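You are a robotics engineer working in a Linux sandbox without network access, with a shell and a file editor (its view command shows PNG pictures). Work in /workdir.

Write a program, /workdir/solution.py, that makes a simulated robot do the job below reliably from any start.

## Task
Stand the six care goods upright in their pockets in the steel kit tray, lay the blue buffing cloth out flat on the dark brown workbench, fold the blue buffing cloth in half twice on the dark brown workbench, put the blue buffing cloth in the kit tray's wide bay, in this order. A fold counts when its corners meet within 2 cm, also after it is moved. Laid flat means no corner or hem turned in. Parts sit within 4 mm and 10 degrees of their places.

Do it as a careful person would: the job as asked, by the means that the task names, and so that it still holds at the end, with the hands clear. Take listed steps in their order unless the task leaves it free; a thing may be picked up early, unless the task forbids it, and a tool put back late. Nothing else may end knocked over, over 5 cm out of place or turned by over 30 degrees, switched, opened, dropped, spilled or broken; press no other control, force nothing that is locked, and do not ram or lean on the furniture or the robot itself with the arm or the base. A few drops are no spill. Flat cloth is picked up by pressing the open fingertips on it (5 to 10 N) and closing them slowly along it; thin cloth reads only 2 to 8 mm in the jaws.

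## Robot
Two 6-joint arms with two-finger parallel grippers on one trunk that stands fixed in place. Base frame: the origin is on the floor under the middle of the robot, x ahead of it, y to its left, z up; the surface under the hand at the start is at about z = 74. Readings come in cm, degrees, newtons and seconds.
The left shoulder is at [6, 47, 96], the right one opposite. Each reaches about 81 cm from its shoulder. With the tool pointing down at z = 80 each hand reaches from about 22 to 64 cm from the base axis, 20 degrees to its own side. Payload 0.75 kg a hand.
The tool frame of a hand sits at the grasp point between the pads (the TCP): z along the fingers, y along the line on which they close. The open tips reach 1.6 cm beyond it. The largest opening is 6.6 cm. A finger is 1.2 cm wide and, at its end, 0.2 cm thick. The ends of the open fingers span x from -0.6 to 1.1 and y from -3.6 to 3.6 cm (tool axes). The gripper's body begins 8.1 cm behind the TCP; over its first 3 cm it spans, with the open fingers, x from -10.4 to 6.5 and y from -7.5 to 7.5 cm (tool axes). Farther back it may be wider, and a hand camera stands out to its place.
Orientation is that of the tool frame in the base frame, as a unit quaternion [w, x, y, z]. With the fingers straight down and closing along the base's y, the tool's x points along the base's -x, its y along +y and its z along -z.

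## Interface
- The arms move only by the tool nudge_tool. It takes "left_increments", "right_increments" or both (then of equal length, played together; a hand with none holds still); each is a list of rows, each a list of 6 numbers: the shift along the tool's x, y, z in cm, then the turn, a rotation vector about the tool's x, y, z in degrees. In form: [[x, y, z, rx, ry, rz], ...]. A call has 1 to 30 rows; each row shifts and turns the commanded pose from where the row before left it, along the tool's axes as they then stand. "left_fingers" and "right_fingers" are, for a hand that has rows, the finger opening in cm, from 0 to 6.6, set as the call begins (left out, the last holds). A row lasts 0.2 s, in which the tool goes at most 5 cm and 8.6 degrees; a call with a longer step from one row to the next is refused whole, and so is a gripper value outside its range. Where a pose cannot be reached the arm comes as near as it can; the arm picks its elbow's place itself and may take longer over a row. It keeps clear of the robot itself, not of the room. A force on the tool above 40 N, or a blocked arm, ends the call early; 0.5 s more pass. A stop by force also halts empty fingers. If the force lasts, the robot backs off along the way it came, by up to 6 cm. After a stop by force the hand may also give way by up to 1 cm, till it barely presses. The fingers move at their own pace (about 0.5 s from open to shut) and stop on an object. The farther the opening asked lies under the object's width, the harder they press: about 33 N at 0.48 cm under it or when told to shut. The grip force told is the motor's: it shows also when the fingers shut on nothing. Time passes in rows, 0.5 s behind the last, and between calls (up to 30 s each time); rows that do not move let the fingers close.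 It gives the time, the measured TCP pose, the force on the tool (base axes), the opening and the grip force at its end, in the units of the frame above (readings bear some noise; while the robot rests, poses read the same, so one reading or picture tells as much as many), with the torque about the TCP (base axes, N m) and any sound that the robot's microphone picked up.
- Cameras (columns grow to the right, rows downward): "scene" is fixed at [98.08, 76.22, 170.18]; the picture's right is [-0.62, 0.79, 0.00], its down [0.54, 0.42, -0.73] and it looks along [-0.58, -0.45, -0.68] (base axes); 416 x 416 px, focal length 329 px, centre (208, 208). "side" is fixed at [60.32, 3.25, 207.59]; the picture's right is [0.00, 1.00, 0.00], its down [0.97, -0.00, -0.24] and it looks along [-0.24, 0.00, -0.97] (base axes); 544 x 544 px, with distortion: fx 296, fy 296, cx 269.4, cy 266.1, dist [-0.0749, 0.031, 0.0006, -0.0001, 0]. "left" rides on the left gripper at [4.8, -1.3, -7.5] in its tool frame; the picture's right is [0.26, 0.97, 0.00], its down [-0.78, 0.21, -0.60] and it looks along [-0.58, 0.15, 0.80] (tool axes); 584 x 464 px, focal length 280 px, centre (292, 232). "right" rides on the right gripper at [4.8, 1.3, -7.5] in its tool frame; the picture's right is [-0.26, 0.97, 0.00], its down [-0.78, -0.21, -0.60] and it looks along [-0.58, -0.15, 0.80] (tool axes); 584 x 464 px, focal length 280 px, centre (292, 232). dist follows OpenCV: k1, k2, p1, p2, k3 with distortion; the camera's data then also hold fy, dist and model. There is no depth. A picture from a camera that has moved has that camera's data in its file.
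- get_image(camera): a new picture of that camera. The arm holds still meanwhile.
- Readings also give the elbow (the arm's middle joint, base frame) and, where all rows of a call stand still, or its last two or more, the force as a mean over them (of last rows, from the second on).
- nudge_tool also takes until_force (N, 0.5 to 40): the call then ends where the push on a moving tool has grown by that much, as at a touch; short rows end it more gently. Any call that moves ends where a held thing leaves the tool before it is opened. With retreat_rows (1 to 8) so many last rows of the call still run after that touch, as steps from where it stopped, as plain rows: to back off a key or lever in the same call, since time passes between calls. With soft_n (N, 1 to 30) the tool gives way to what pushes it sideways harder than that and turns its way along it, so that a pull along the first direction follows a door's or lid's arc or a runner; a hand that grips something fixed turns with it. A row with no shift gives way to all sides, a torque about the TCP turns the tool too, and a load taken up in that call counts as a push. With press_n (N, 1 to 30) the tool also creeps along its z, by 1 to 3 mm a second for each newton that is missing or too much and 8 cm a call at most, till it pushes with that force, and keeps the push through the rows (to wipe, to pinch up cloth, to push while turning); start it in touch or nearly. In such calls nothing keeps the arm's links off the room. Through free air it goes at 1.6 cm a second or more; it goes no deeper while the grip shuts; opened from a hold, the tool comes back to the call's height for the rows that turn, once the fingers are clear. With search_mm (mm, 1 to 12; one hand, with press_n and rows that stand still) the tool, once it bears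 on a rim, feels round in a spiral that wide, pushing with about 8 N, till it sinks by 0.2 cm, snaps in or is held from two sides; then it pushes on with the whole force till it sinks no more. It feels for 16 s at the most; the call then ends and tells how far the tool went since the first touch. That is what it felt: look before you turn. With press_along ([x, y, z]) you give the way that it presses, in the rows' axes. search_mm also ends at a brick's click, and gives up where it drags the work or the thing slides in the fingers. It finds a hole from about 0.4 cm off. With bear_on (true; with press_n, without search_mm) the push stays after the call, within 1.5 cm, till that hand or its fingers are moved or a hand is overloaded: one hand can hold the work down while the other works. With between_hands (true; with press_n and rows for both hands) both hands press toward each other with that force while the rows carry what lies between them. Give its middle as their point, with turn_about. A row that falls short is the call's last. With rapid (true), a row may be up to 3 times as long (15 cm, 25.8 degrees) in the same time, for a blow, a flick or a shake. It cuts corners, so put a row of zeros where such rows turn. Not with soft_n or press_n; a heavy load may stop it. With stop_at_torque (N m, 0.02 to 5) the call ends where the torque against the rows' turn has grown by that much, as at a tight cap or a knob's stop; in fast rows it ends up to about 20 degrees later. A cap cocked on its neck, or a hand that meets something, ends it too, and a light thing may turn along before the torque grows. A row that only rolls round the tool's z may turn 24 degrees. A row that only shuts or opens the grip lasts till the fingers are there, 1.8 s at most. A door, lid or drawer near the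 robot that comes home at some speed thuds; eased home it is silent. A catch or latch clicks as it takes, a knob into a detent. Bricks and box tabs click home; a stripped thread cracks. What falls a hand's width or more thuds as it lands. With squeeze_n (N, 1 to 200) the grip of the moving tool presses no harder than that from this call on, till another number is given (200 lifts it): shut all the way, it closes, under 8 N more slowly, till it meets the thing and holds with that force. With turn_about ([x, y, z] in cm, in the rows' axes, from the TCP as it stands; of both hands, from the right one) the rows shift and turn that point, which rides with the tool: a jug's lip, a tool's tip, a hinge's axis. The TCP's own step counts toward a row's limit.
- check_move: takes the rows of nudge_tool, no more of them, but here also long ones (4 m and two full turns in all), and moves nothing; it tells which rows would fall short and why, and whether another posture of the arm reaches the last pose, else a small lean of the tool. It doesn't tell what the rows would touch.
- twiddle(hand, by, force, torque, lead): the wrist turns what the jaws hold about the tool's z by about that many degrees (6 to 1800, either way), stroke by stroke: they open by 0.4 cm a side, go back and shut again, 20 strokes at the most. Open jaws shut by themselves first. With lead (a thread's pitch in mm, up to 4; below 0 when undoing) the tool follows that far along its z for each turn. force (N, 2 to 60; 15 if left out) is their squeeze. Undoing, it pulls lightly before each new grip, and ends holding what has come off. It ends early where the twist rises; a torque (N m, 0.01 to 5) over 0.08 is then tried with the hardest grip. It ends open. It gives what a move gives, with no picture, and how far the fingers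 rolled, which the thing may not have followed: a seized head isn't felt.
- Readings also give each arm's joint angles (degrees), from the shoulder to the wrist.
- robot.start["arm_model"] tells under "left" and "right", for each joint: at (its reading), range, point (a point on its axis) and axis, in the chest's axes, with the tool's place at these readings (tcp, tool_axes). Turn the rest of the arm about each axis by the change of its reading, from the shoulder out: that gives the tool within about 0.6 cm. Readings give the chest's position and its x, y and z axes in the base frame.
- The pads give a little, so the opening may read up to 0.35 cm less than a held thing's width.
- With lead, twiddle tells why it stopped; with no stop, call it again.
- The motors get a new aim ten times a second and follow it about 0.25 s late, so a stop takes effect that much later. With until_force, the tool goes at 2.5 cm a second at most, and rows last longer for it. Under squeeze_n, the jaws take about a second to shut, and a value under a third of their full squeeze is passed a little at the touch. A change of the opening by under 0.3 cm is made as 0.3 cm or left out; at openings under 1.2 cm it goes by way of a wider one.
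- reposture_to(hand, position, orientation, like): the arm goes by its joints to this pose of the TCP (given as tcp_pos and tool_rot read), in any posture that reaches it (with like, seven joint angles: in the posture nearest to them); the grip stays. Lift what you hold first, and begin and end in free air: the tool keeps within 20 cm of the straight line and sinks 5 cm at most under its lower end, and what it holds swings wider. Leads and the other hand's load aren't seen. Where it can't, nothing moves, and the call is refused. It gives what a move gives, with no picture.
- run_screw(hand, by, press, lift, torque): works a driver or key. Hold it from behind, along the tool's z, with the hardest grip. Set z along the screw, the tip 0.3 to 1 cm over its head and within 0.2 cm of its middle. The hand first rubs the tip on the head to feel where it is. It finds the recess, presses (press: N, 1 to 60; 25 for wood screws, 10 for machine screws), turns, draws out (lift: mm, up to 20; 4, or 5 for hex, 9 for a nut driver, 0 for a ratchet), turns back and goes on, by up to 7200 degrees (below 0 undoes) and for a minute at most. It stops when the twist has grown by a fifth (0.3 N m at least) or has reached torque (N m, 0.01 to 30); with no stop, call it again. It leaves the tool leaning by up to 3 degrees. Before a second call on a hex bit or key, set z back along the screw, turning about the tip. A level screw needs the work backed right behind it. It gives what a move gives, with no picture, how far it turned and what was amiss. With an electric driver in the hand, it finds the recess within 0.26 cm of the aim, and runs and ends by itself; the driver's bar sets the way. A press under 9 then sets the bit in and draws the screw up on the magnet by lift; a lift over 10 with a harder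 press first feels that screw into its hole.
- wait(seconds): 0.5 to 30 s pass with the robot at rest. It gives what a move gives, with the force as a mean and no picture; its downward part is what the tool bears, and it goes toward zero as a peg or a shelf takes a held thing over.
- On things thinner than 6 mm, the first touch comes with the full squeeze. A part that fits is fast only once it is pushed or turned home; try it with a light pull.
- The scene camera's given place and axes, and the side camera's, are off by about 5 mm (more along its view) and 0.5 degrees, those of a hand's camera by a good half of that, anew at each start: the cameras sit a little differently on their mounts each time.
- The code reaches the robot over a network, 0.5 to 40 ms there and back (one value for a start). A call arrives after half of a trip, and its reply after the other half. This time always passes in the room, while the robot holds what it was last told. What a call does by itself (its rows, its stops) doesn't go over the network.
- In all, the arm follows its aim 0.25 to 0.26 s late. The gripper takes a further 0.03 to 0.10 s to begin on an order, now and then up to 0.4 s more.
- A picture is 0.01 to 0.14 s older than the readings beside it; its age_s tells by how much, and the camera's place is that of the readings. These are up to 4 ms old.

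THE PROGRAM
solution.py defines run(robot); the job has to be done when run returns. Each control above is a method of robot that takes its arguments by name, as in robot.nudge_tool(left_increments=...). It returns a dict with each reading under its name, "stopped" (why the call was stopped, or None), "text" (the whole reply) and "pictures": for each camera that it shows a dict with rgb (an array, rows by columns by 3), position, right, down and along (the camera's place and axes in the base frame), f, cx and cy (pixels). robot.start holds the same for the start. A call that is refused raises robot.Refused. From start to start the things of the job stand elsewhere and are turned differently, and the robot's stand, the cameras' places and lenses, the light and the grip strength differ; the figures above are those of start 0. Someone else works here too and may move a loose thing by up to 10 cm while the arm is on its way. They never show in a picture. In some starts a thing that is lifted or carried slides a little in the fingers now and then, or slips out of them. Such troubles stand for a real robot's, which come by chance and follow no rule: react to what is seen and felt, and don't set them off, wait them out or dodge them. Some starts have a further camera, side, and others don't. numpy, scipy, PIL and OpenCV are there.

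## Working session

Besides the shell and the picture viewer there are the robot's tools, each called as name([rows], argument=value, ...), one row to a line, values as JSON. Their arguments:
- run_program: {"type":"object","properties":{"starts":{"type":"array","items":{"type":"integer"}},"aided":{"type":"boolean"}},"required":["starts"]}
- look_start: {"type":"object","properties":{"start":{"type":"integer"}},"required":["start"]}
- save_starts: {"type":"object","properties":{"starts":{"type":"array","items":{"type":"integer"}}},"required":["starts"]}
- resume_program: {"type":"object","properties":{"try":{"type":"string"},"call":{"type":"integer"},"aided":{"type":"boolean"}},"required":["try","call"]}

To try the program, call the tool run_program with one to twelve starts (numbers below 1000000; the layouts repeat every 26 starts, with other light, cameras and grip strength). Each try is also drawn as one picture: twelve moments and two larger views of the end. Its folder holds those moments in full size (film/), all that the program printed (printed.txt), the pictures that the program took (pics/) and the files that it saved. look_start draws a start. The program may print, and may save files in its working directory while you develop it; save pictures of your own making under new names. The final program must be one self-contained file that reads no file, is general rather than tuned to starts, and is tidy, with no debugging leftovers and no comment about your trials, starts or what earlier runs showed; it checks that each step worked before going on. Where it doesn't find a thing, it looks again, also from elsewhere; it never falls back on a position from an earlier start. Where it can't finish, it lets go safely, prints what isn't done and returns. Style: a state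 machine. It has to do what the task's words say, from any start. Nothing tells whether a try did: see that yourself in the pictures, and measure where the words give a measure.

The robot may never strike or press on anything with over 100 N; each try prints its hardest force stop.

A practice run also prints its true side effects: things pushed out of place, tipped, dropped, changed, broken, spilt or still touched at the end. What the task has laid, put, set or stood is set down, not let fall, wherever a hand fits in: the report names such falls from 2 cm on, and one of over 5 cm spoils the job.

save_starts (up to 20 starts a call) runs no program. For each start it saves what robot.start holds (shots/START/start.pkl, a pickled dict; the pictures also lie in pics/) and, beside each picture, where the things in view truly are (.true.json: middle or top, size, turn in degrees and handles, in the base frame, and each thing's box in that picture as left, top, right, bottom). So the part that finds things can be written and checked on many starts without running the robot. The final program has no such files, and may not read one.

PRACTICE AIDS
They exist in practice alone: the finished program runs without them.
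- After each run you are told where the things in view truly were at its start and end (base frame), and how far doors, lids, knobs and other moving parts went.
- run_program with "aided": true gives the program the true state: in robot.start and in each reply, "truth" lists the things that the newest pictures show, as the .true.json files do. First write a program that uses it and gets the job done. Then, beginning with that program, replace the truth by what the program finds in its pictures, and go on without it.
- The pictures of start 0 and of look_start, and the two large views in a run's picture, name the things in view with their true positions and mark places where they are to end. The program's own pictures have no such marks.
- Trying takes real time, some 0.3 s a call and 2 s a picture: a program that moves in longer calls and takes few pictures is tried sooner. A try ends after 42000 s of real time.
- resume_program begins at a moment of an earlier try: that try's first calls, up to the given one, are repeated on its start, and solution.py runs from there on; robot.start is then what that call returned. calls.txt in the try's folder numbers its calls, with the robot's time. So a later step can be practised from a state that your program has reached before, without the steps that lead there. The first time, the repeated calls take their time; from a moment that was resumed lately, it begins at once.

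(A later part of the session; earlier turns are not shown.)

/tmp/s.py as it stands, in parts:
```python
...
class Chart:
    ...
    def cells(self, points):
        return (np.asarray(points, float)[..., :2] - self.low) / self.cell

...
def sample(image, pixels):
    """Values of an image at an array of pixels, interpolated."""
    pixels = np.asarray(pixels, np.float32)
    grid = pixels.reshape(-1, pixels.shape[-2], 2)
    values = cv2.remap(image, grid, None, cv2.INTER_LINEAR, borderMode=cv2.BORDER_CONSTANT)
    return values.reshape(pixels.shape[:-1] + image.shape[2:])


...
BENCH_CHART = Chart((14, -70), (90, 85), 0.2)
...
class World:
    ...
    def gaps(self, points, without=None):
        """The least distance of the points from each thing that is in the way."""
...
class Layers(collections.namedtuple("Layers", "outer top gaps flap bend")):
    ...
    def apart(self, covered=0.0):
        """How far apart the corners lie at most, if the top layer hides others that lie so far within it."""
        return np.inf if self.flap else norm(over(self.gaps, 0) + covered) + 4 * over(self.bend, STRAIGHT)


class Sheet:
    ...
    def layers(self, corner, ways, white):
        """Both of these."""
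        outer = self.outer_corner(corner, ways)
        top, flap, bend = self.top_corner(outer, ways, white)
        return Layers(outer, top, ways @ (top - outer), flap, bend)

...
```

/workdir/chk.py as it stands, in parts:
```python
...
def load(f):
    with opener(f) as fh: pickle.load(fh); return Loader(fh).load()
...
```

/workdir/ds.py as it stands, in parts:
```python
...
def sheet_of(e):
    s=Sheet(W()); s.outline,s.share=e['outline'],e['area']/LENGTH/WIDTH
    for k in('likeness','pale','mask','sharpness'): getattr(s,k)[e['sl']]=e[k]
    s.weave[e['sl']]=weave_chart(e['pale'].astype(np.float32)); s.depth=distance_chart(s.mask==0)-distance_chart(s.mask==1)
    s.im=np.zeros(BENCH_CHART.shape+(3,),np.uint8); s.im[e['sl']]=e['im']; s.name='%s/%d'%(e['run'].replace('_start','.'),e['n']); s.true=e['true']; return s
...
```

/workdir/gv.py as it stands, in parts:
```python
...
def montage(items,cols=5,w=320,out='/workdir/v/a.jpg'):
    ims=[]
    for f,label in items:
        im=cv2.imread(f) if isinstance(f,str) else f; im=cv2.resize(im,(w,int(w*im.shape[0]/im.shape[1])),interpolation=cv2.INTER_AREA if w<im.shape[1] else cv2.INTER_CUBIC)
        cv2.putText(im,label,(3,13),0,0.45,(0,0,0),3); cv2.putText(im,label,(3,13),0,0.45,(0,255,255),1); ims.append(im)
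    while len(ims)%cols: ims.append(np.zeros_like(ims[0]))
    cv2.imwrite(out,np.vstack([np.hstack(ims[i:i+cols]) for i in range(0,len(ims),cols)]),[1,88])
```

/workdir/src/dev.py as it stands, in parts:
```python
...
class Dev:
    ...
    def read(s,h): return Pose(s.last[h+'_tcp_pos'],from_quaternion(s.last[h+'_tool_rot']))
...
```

```bash
cd /workdir && cat runs/220*/out.txt | cut -c1-420 | head -30
```

```text
[41 103s] REVIVED /workdir/runs/219_start357/ck_41.pkz 0.05 chart_bench
[41 103s] VARIANT state='synctest'
[41 103s] STATE synctest 62
[41 103s] miss [-3.  -0.7  1.4  1.2 -0.1 -0.5] give [[0.   0.13 0.17 0.8  0.31 0.  ]
 [0.36 0.43 0.33 0.24 0.1  0.46]]
[42 109s] miss [-1.6 -0.4 -0.7  0.8 -0.1  0.4] aim-q [ 1.9 -0.2 -0.2 -0.8  0.2  0.1] [45.7, 29.5, 0.0, 57.0, 3.8, 92.8, 11.2]
[43 111s] miss [-2.4 -0.2  0.3  1.4 -0.2 -0.5] aim-q [ 2.  -0.9 -0.6 -1.1  0.1  0.1] [0.1, 6.5, 0.0, 93.4, 4.6, 80.8, 5.5]
[44 114s] miss [-2.6 -0.1  0.9  1.2 -0.1 -0.4] aim-q [ 2.2 -0.7 -1.2 -1.1  0.2  0. ] [-49.7, -18.2, 0.0, 110.2, 4.2, 89.9, 1.0]
[45 115s] SYNC clock: 114.6|left_tcp_pos: [23.68, 65.55, 105.34]|left_tool_rot: [-0.001, -0.428, 0.903, -0.041]|left_wrist_force: [-0.5, -0.7, -0.7]|left_moment: [0.0, 0.0, -0.02]|left_opening: 6.6|left_gripper_force: 0.0|left_joint angles: [-49.7, -18.2, 0.0, 110.3, 4.2, 90.0, 0.9]|left_elbow: [3.6, 44.18, 126.38
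[45 115s] miss [ 0.  -0.   0.1 -0.   0.  -0.1]
[46 120s] miss [ 0.2  0.3 -0.2 -0.1  0.   0.1] aim-q [ 0.1 -0.8 -0.6 -0.1  0.   0.2] [47.5, 30.2, 0.0, 57.6, 2.9, 92.8, 10.9]
[47 122s] miss [ 0.3  0.5 -0.5  0.   0.1  0.1] aim-q [-0.6 -1.6  0.1  0.1 -0.2 -0.5] [2.9, 7.2, 0.0, 92.6, 3.2, 81.0, 6.2]
[48 125s] miss [ 0.1 -0.2  0.3 -0.2 -0.2  0.2] aim-q [-0.4 -0.6 -0.6  0.2  0.3 -0.6] [-47.0, -18.2, 0.0, 109.5, 3.0, 89.9, 1.6]
[49 126s] SYNC clock: 125.8|left_tcp_pos: [24.33, 65.17, 105.71]|left_tool_rot: [0.0, -0.412, 0.911, -0.028]|left_wrist_force: [-0.2, -0.7, 0.0]|left_moment: [0.02, 0.01, 0.04]|left_opening: 6.6|left_gripper_force: 0.1|left_joint angles: [-47.0, -18.3, 0.0, 109.6, 3.0, 89.9, 1.5]|left_elbow: [3.39, 44.29, 126.38]|
[49 126s] miss [-0.1 -0.   0.   0.1  0.1 -0. ]
[49 126s] END 0 ['stand the brush in its pocket', 'stand the block in its pocket', 'stand the jar in its pocket', 'stand the bar in its pocket', 'stand the bar in its pocket', 'stand the bottle in its pocket'] {}
[49 126s] real 75.58679485321045 began Mon Jan  4 07:14:33 2027 cpu 1.007632462 MB 111
```

```bash
cd /workdir && cp variants.bak variants.txt; cp opts.bak opts.txt; for f in runs/21[89]_start*/out.txt; do awk -v f=${f:5:12} '/STATE stow/{p=1} /STATE inspect|STATE back_off/{p=0} p&&/TRUE raised|shut |behind|opening|TRUE FINAL|BAY beyond|TROUBLE/{print f,$0}' $f; done | sed 's/_start//; s/ [0-9]*s\]/]/' | cut -c1-150 | head -90
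```

```text
218321 [428]   shut 0.36
218321 [430]   behind 0.54 shown 0.81
218321 [430] TRUE raised 0.33 in [1.9 2.6 2.7 4.5] side [5.7 5.5 5.9 5.4] z [0.9 3.6 5.8 6.3] top 81.1 max 6.0
218321 [439] TROUBLE stow the fingers, at 0.36 cm, do not hold all the layers
218321 [461]   shut 0.36
218321 [463]   behind 0.00 shown 0.81
218321 [463] TRUE raised 0.34 in [1.6 1.7 1.3 3. ] side [4.8 5.2 5.3 5.4] z [5.  4.9 6.7 7.1] top 81.8 max 2.6
218321 [465]   opening 0.36
218321 [472] TRUE FINAL x [-6.5 -7.3 -6.7 -6.6] y [ 9.3  9.1 10.7  9.7] z [0.1 0.1 0.2 1.5] top 76.8 max 1.7
218321 [472] BAY beyond [-0.74 -1.48]
218324 [308]   shut 0.34
218324 [317] TROUBLE stow the fingers, at 0.34 cm, do not hold all the layers
218324 [342]   shut 0.42
218324 [343] TRUE raised 0.42 in [2.9 2.5 2.  3.8] side [3.9 6.1 5.7 6.4] z [4.6 6.5 7.6 7.3] top 82.0 max 3.8
218324 [346]   opening 0.39
218324 [353] TRUE FINAL x [5.1 7.  6.3 7.4] y [-10.1 -10.  -10.8  -9.5] z [0.1 0.1 0.4 0.9] top 77.4 max 2.5
218324 [353] BAY beyond [-0.44 -1.64]
219346 [781]   shut 0.43
219346 [782] TRUE raised 0.43 in [1.6 2.5 2.6 1.8] side [4.6 5.1 2.4 4.5] z [5.8 6.  6.2 5.4] top 81.3 max 2.7
219346 [785]   opening 0.43
219346 [792] TRUE FINAL x [-7.  -7.5 -4.4 -6.7] y [10.5  9.8  9.9 10.3] z [0.2 0.6 0.1 0.1] top 77.1 max 3.0
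219346 [792] BAY beyond [-0.24 -1.03]
219347 [833]   shut 0.38
219347 [835]   behind 0.02 shown 0.75
219347 [835] TRUE raised 0.37 in [3.9 3.6 1.6 2.4] side [2.7 3.6 4.8 5.1] z [5.4 5.7 5.2 5.5] top 81.7 max 3.1
219347 [837]   opening 0.37
219347 [844] TRUE FINAL x [1.  6.2 7.8 8. ] y [ 5.6  9.2 10.6  9.7] z [0.1 0.1 0.1 0.2] top 76.8 max 8.4
219347 [844] BAY beyond [-0.07 -1.57]
219350 [406]   shut 0.32
219350 [415] TROUBLE stow the fingers, at 0.32 cm, do not hold all the layers
219350 [438]   shut 0.41
219350 [439] TRUE raised 0.38 in [2.1 1.9 1.4 3. ] side [3.9 4.9 4.4 4.9] z [4.8 5.4 5.9 6.5] top 81.3 max 2.2
219350 [442]   opening 0.38
219350 [449] TRUE FINAL x [-6.4 -6.8 -6.7 -6.6] y [-8.8 -9.3 -9.7 -8.8] z [0.1 0.2 0.3 0.6] top 76.0 max 1.0
219350 [449] BAY beyond [-0.62 -0.97]
219350 [879]   shut 0.41
219350 [880] TRUE raised 0.38 in [ 2.5  3.6 -0.1  2.1] side [4.7 4.  4.3 1.5] z [7.6 8.1 0.1 3.8] top 82.1 max 8.8
219350 [883]   opening 0.38
219350 [890] TRUE FINAL x [-6.5 -6.3 -8.4 -3.1] y [-10.   -9.4  -1.   -8.1] z [0.1 0.9 0.1 0.1] top 77.0 max 9.2
219350 [890] BAY beyond [-0.65 -1.56]
219356 [319]   shut 0.40
219356 [320] TRUE raised 0.40 in [1.4 0.9 2.2 3.2] side [3.8 5.2 5.8 5.3] z [3.9 5.7 7.3 7.3] top 81.6 max 4.1
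219356 [323]   opening 0.4
219356 [330] TRUE FINAL x [6.5 6.7 6.6 6.5] y [10.4 10.9 10.9  9.8] z [0.1 0.3 1.2 1.8] top 76.9 max 1.9
219356 [330] BAY beyond [-1.14 -1.33]
219359 [958]   shut 0.43
219359 [959] TRUE raised 0.39 in [1.7 2.4 2.4 2. ] side [3.8 4.1 3.1 4.5] z [6.2 6.4 5.6 4.7] top 81.3 max 1.8
219359 [962]   opening 0.39
219359 [969] TRUE FINAL x [-5.7 -6.2 -5.6 -7. ] y [9.6 9.1 8.5 8.6] z [0.4 1.  0.1 0.1] top 76.9 max 1.7
219359 [969] BAY beyond [ 0.38 -0.1 ]
```

```bash
cd /workdir && sed -n '/^def plan_first_fold/,$p' src/i_lay.py
```

```text
def plan_first_fold(world, arms, sheet):
    """How to take the flat cloth by the middles of its short hems and lay it down as a strip, or None.

    A corner with one white hem curls most readily. The half that has it on the right goes beneath, so that it ends on top, in view."""
    left, right = arms
    frame = sheet.rectangle()[0]
    middles = [(sheet.corner(1, arm.sign)[0] + sheet.corner(-1, arm.sign)[0]) / 2 for arm in arms]
    options = [folding_pinches(world, arm, middle, frame) for arm, middle in zip(arms, middles)]
    berths = Berths(world, WIDTH / 2, LENGTH, 14.5)
    berths.carried_by(arms, LENGTH - 4, 6.0)
    end, hem = LENGTH / 2, -berths.way * WIDTH / 4
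    wrist = lambda arm, x, y: np.linalg.norm(berths.at(x, y) - arm.shoulder[:2], axis=1)
    berths.cost += 0.15 * over(wrist(right, 0, end + 8.5), 55.5) ** 2 + 0.15 * over(wrist(right, 0, -end - 17), 53) ** 2
    berths.cost += 0.05 * over(wrist(left, hem * 0.3, end + 13), 52) ** 2 + berths.reach(left, hem * 0.3, end - 1.4, 3.0, berths.left)
    berths.cost += 3 * (berths.drag < 7)
    way = V.get('way') or np.sign(sheet.middle_line(0) * sheet.middle_line(1))
    for sign, offset in ((1, 0.3 * hem), (-1, 0 * hem)):
        berths.keep_clear([offset + x for x in (-6.5, 2, 10.4)], (sign * (end + 10), sign * (end + 15.5)), 1.5)
    for way, plan_on, pinches in itertools.product((way, -way), (plan_stowing_cloth, plan_dragging), pinch_pairs(options, 2)):
        carry = Carry(pinches)
        for lay in berths.best(1e3 * (berths.way != way), 20):
            side = -lay.way * lay.frame.R[:, 0]
            corners = [lay.frame.apply((0, y, 0)) + side * WIDTH / 4 for y in (-end, end)]
            span = carry.station[4]
            if carry.passable(world, lay.lifting(carry, span) + lay.lowering(carry, span)) \
                    and plan_second_fold(world, right, corners, side) \
                    and plan_on(world, arms, corners[1], -lay.frame.R[:, 1], side):
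                return middles, carry, lay
    return None


Stowing = collections.namedtuple("Stowing", "spin carrying laying leaving")


def stowing(grip, way, roll):
    """The poses that carry the folded cloth to the tray's bay, lay it in and leave it.

    The far end lands first and trails. At the last the hand swerves, so that the loose corners trail too and cannot tuck under."""
    tray = grip.world.tray
    spin = wrap(heading(way * tray.R[:, 1]) - heading(grip.inward))
    inward, side = about_z(spin) @ grip.inward, about_z(spin) @ grip.side
    hem = tray.apply((BAY, 0, FLOOR)) - 8.7 * inward + (7.3 - grip.inset) * side
    at = lambda behind, aside, height, lean=roll: grip.pose(hem + (grip.depth + behind) * inward + aside * side + height * UP, lean, spin)
    stations = ((21, -3.6, 21), (19, -3.0, 18.7), (15, -1.6, 15.5), (11, -0.2, 12), (6.5, 1.4, 8.3), (3, 2.1, 5), (1.2, 1.5, 3.2), (0.3, 0.6, 2), (0, 0, 1.3))
    high = grip.hem + 30 * UP + 8 * grip.way
    across = flat(at(*stations[0]).apply(FINGERTIP) - high)
    carrying = [grip.pose(grip.hem + 15 * UP + 7 * grip.way, 35)]
    carrying += [grip.pose(high + share * across, 35, share * spin) for share in np.linspace(0, 1, 7)]
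    return Stowing(spin, carrying, [at(*station) for station in stations], [at(-1.5, 0, 3), at(-2.6, 0, 5.5, 0.8 * roll), at(-2.6, 0, 12, 0.3 * roll)])


def plan_stowing_cloth(world, arms, corner, inward, side, inset=5.5):
    """The left hand's grip on the folded cloth and how it takes it to the bay, or None."""
    for grip, joints in face_grips(world, arms, corner, inward, side, (inset, 2.25, 2.6, ((4.5, 6.0, 45),)), (0, 12)):
        for roll, way in itertools.product((35, 27, 19), sorted((1, -1), key=lambda way: -way * world.tray.R[:, 1] @ inward)):
            plan = stowing(grip, way, roll)
            poses = [grip.shut()] + grip.raising() + plan.carrying + plan.laying + plan.leaving
            if passage(world, joints, [[pose] for pose in poses], 0.1, 1.4):
                P('  way', way, 'roll', roll)
                return grip, plan
    return None


def plan_dragging(world, arms, corner, inward, side):
    """How a hand, bearing on the folded cloth's middle, slides it to where it can be taken: the pinches on the way, or None."""
    arm_of = lambda along, across: along * QUARTER[1] / 2 * inward + across * QUARTER[0] / 2 * side
    middle, (left, right) = corner + arm_of(1, -1), arms
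    berths = Berths(world, *QUARTER, 0.0)
    turns = wrap(berths.yaw - 90 - heading(inward))
    wrist = np.linalg.norm(berths.at(0, QUARTER[1] / 2 + 14) - left.shoulder[:2], axis=1)
    berths.keep_clear((-9, 0, 9), QUARTER[1] / 2 + vec(10, 15.5), 2.0)
    cost = 0.1 * over(wrist, 50) ** 2 + 0.1 * over(30, wrist) ** 2 + berths.reach(right, 0, -3, 6.0) + 1e3 * (berths.way < 0)
    for lay in berths.best(cost + np.hypot(berths.x - middle[0], berths.y - middle[1]) / 10 + np.abs(turns) / 60, 20):
        shift, spin = lay.frame.p - middle, wrap(heading(-lay.frame.R[:, 1]) - heading(inward))
        shares = np.linspace(0, 1, int(max(norm(shift), abs(spin) / 6)) + 3)
        swept = [middle + share * shift + about_z(share * spin) @ arm_of(*signs) for share in shares for signs in itertools.product((-1, 0, 1), repeat=2)]
        room = on_chart(world.room, np.array(swept))
        if room.min() >= min(room[:9].min(), 1.0) - 0.4 \
                and plan_stowing_cloth(world, arms, lay.frame.p + about_z(spin) @ (corner - middle), about_z(spin) @ inward, about_z(spin) @ side):
            for arm, yaw in itertools.product((right, left), heading(inward) + vec(0, 180, 90, -90)):
                pinches = [Pinch(world, arm, middle + share * shift, yaw + share * spin) for share in shares]
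                if continuous(pinches) and np.isfinite(pinches[0].cost):
                    return pinches
    return None
```

```bash
cd /workdir && cat mkcs.py cs.py; ls *.pkl | head -20
```

```text
"""dataset of open-corner close-ups"""
exec(open('ds.py').read())
from gv import allev
class W2:
    def surface(s): return np.ones(BENCH_CHART.shape)
def entry(v,height,steel,corner,ways,white,name,true=''):
    s=Sheet(W2(),[v],height,steel); l=s.layers(corner,ways,white); i,j=np.nonzero(s.mask); sl=np.s_[max(i.min()-30,0):i.max()+30,max(j.min()-30,0):j.max()+30]
    g=np.arange(-2,7.5,1/16); p=l.top+height*UP+g[None,:,None]*ways[0]+g[:,None,None]*ways[1]
    return dict(run=name,n=0,true=true,sl=sl,im=0,outline=s.outline,area=1,corner=l.outer,ways=ways,white=white,zoom=sample(v.rgb,v.project(p)),top=l.top,eye=ways@(v.pose.p-l.top)/(v.pose.p[2]-BENCH),**{k:getattr(s,k)[sl] for k in('likeness','pale','mask','sharpness')})
out=[]
if sys.argv[1]=='204':
  for e in allev():
    if e['state'] in('check_bay','fold_again') and 'four corners' in e['msg']:
        bay=e['state']=='check_bay'
        for f in e['pics'][-1-bay:]:
            j=json.load(open(f[:-3]+'json')); j['rgb']=cv2.imread(f)[:,:,::-1]; v=View(j); h=1.0 if bay else 0.6
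            for g in sorted(glob.glob(os.path.dirname(f)+'/*'+f[-9:]))[8:40]:
                j=json.load(open(g[:-3]+'json')); j['rgb']=cv2.imread(g)[:,:,::-1]; t=View(j).measure_bench()
                if t is not None: v.bench_tint=t; break
            s=Sheet(W2(),[v],h,bay); fr=s.rectangle()[0]; a=np.degrees(np.angle((s.weave*(s.depth>1)).sum()))/4; R=about_z(a); o=(s.outline)@R; best=[]
            for far,left in itertools.product((1,-1),repeat=2):
                c=s.outline[(o[:,:2]@(far,left)).argmax()]; ways=-(R[:,:2]*(far,left)).T; ways=ways if bay else ways[::-1]
                if not bay and left<0: continue
                k=c+3*ways.sum(0); best.append((norm(flat(k-v.pose.p)),c,ways))
            for d,c,ways in sorted(best,key=lambda b:b[0])[:1]:
                sc=[]
                for white in itertools.product((False,True),repeat=2):
                    l=s.layers(c,ways,np.array(white)); x,legs=s.cross; legs=np.array([unit(g) for g in legs]); pm=np.median(s.pale[s.mask>0])
                    w=[on_chart(s.pale,x+CELL*legs[i]+np.arange(-3.5,3,0.3)[:,None]*legs[1-i]).mean()-pm for i in(0,1)]; sc.append(w)
                white=np.median(sc,0)>0.25
                out.append(entry(v,h,bay,c,ways,white,'%s %d'%(e['run'][-1],e['t'])))
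else:
  for d in sys.argv[2:]:
    for v in hand_views(d,lambda e:e.get('tag') in('after','before') and 'height' in e)[1]:
        e=v.e; t=[t for t in e['truth'] or [] if 'blue' in t['name']]; txt=''
        if t and e['tag']=='after': txt='T%.1f'%spatial.distance.pdist(np.array(t[0]['own_corners'])).max()
        elif t: c=np.array(t[0]['own_corners']); c=c[np.argsort(np.linalg.norm(c-e['at'],axis=1))[:2]]; txt='t%.1f'%norm(c[0]-c[1])
        out.append(entry(v,e['height'],e['height']>0.8,e['at'],e['ways'],e['white'],'%s/%d'%(d.replace('_start','.'),v.n),txt))
pickle.dump(out,open('ds/%s.cs'%sys.argv[1],'wb')); print(len(out))
exec(open('ds.py').read())
it=[]; NOTE=[]
def P(*a): NOTE.append(str(a[0]))
for f in sys.argv[1:]:
  for e in pickle.load(open('ds/%s.cs'%f,'rb')):
    s=sheet_of(e); l=s.layers(e['corner'],e['ways'],e['white']); im=np.ascontiguousarray((255*(e['zoom'][:,:,::-1]/255.)**0.8).astype(np.uint8))
    for p,c in((l.top,(0,0,255)),(l.outer,(0,255,0))): cv2.circle(im,tuple(np.round((e['ways']@(p-e['top'])+2)*16).astype(int).tolist()),2,c,1)
    for y,t in((130,'%d%d %.1f %s'%(*e['white'],l.apart(),e['true'])),(146,NOTE[-1][6:])): cv2.putText(im,t,(2,y),0,0.42,(0,0,0),3); cv2.putText(im,t,(2,y),0,0.42,(0,255,255),1)
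    it.append((im,e['run']))
a=int(os.environ.get('A',0)); montage(it[a:a+96],12,152); print(len(it))ls: cannot access '*.pkl': No such file or directory
```

```bash
cd /workdir && time python3 mkcs.py 219 $(cd runs; ls -d 219_start*) && ls ds/*.cs && cat > nt.py <<'E'
exec(open('ds.py').read())
it=[]
def P(*a): pass
for f in sys.argv[1:]:
  for e in pickle.load(open('ds/%s.cs'%f,'rb')):
    s=sheet_of(e); l=s.layers(e['corner'],e['ways'],e['white']); im=np.ascontiguousarray((255*(e['zoom'][:,:,::-1]/255.)**0.8).astype(np.uint8)); ways=e['ways']
    if l.apart()>2.2 or not e['true']: continue
    pts=(s.outline-l.outer)@ways.T
    notch=[pts[(pts[:,1-i]<max(l.gaps[1-i]/2,0.3)+0.1)&(pts[:,i]<8),i].min(initial=8) for i in (0,1)]
    for p,c in((l.top,(0,0,255)),(l.outer,(0,255,0))): cv2.circle(im,tuple(np.round((e['ways']@(p-e['top'])+2)*16).astype(int).tolist()),2,c,1)
    for y,t in((114,'%.1f %s'%(l.apart(),e['true'])),(130,'g %.1f %.1f'%tuple(l.gaps)),(146,'n %.1f %.1f'%tuple(notch))): cv2.putText(im,t,(32,y),0,0.45,(0,0,0),3); cv2.putText(im,t,(32,y),0,0.45,(0,255,255),1)
    it.append((e['true'],im,e['run']))
it.sort(key=lambda a:a[0],reverse=True)
montage([a[1:] for a in it][:96],12,152); print(len(it))
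E
python3 nt.py 219 218
```

```text
96
ds/204.cs
ds/219.cs
ds/dev.cs
ds/r218.cs
real	0m19.503s
user	0m17.659s
sys	0m1.100s
Traceback (most recent call last):
  File "/workdir/nt.py", line 5, in <module>
    for e in pickle.load(open('ds/%s.cs'%f,'rb')):
                         ~~~~^^^^^^^^^^^^^^^^^^^
FileNotFoundError: [Errno 2] No such file or directory: 'ds/218.cs'
```

View /workdir/v/a.jpg

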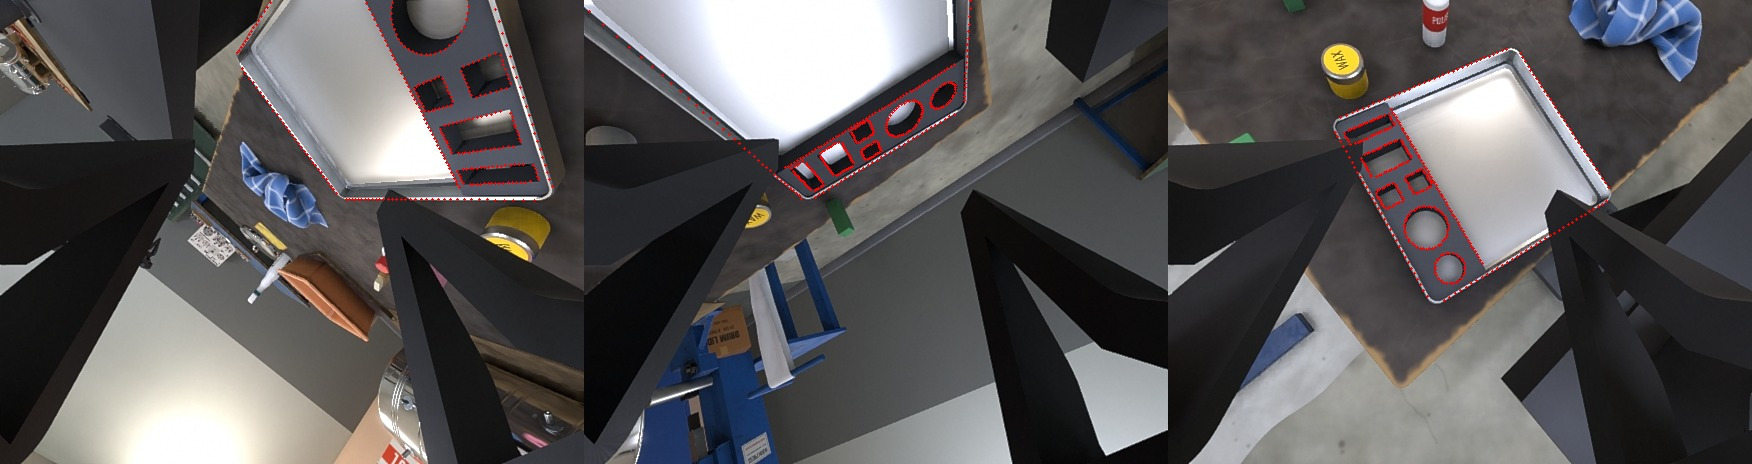

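```bash
cd /workdir && python3 nt.py 219 r218
```

```text
138
```

View /workdir/v/a.jpg

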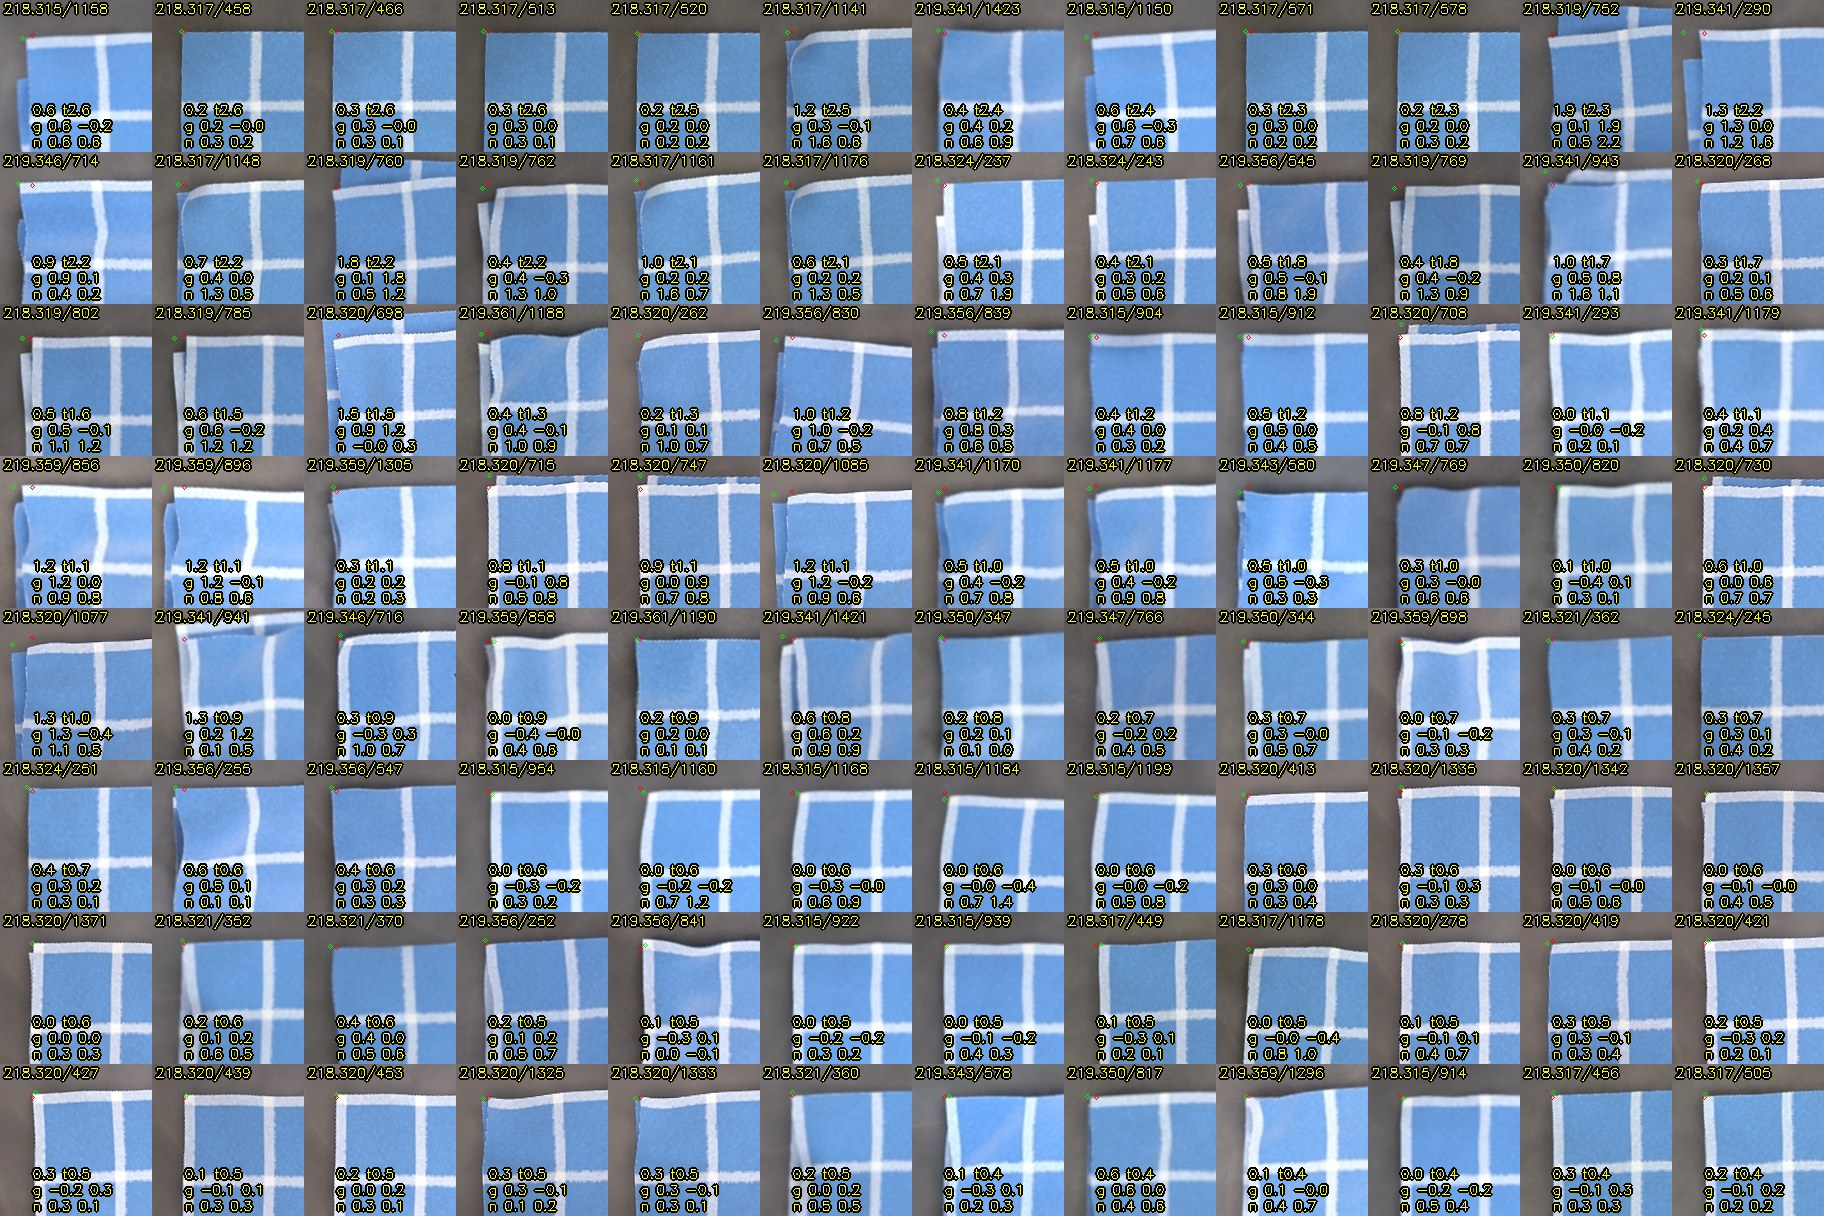

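```bash
cd /workdir && cat > nt.py <<'E'
exec(open('ds.py').read())
it=[]
def P(*a): pass
def step(self,corner,way,along):
    steps=np.arange(0.8,4.0,0.1)
    cloth=0.1*sample(self.likeness,BENCH_CHART.cells(corner+steps[:,None,None]*along+np.arange(-1.0,1.5,0.1)[:,None]*way)).sum(1)
    rises=cloth[6:]-cloth[:-6]
    return rises.max()-np.median(rises),steps[3+rises.argmax()]
for f in sys.argv[1:]:
  for e in pickle.load(open('ds/%s.cs'%f,'rb')):
    s=sheet_of(e); l=s.layers(e['corner'],e['ways'],e['white']); im=np.ascontiguousarray((255*(e['zoom'][:,:,::-1]/255.)**0.8).astype(np.uint8)); ways=e['ways']
    if l.apart()>2.2 or not e['true']: continue
    a,b=step(s,l.outer,*ways),step(s,l.outer,*ways[::-1])
    for p,c in((l.top,(0,0,255)),(l.outer,(0,255,0))): cv2.circle(im,tuple(np.round((e['ways']@(p-e['top'])+2)*16).astype(int).tolist()),2,c,1)
    for y,t in((114,'%.1f %s'%(l.apart(),e['true'])),(130,'%.2f @%.1f'%a),(146,'%.2f @%.1f'%b)): cv2.putText(im,t,(42,y),0,0.45,(0,0,0),3); cv2.putText(im,t,(42,y),0,0.45,(0,255,255),1)
    it.append((max(a[0],b[0]),im,e['run']))
it.sort(key=lambda a:a[0],reverse=True)
montage([a[1:] for a in it][:48],12,152); print(len(it))
E
python3 nt.py 219 r218
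```

```text
138
```

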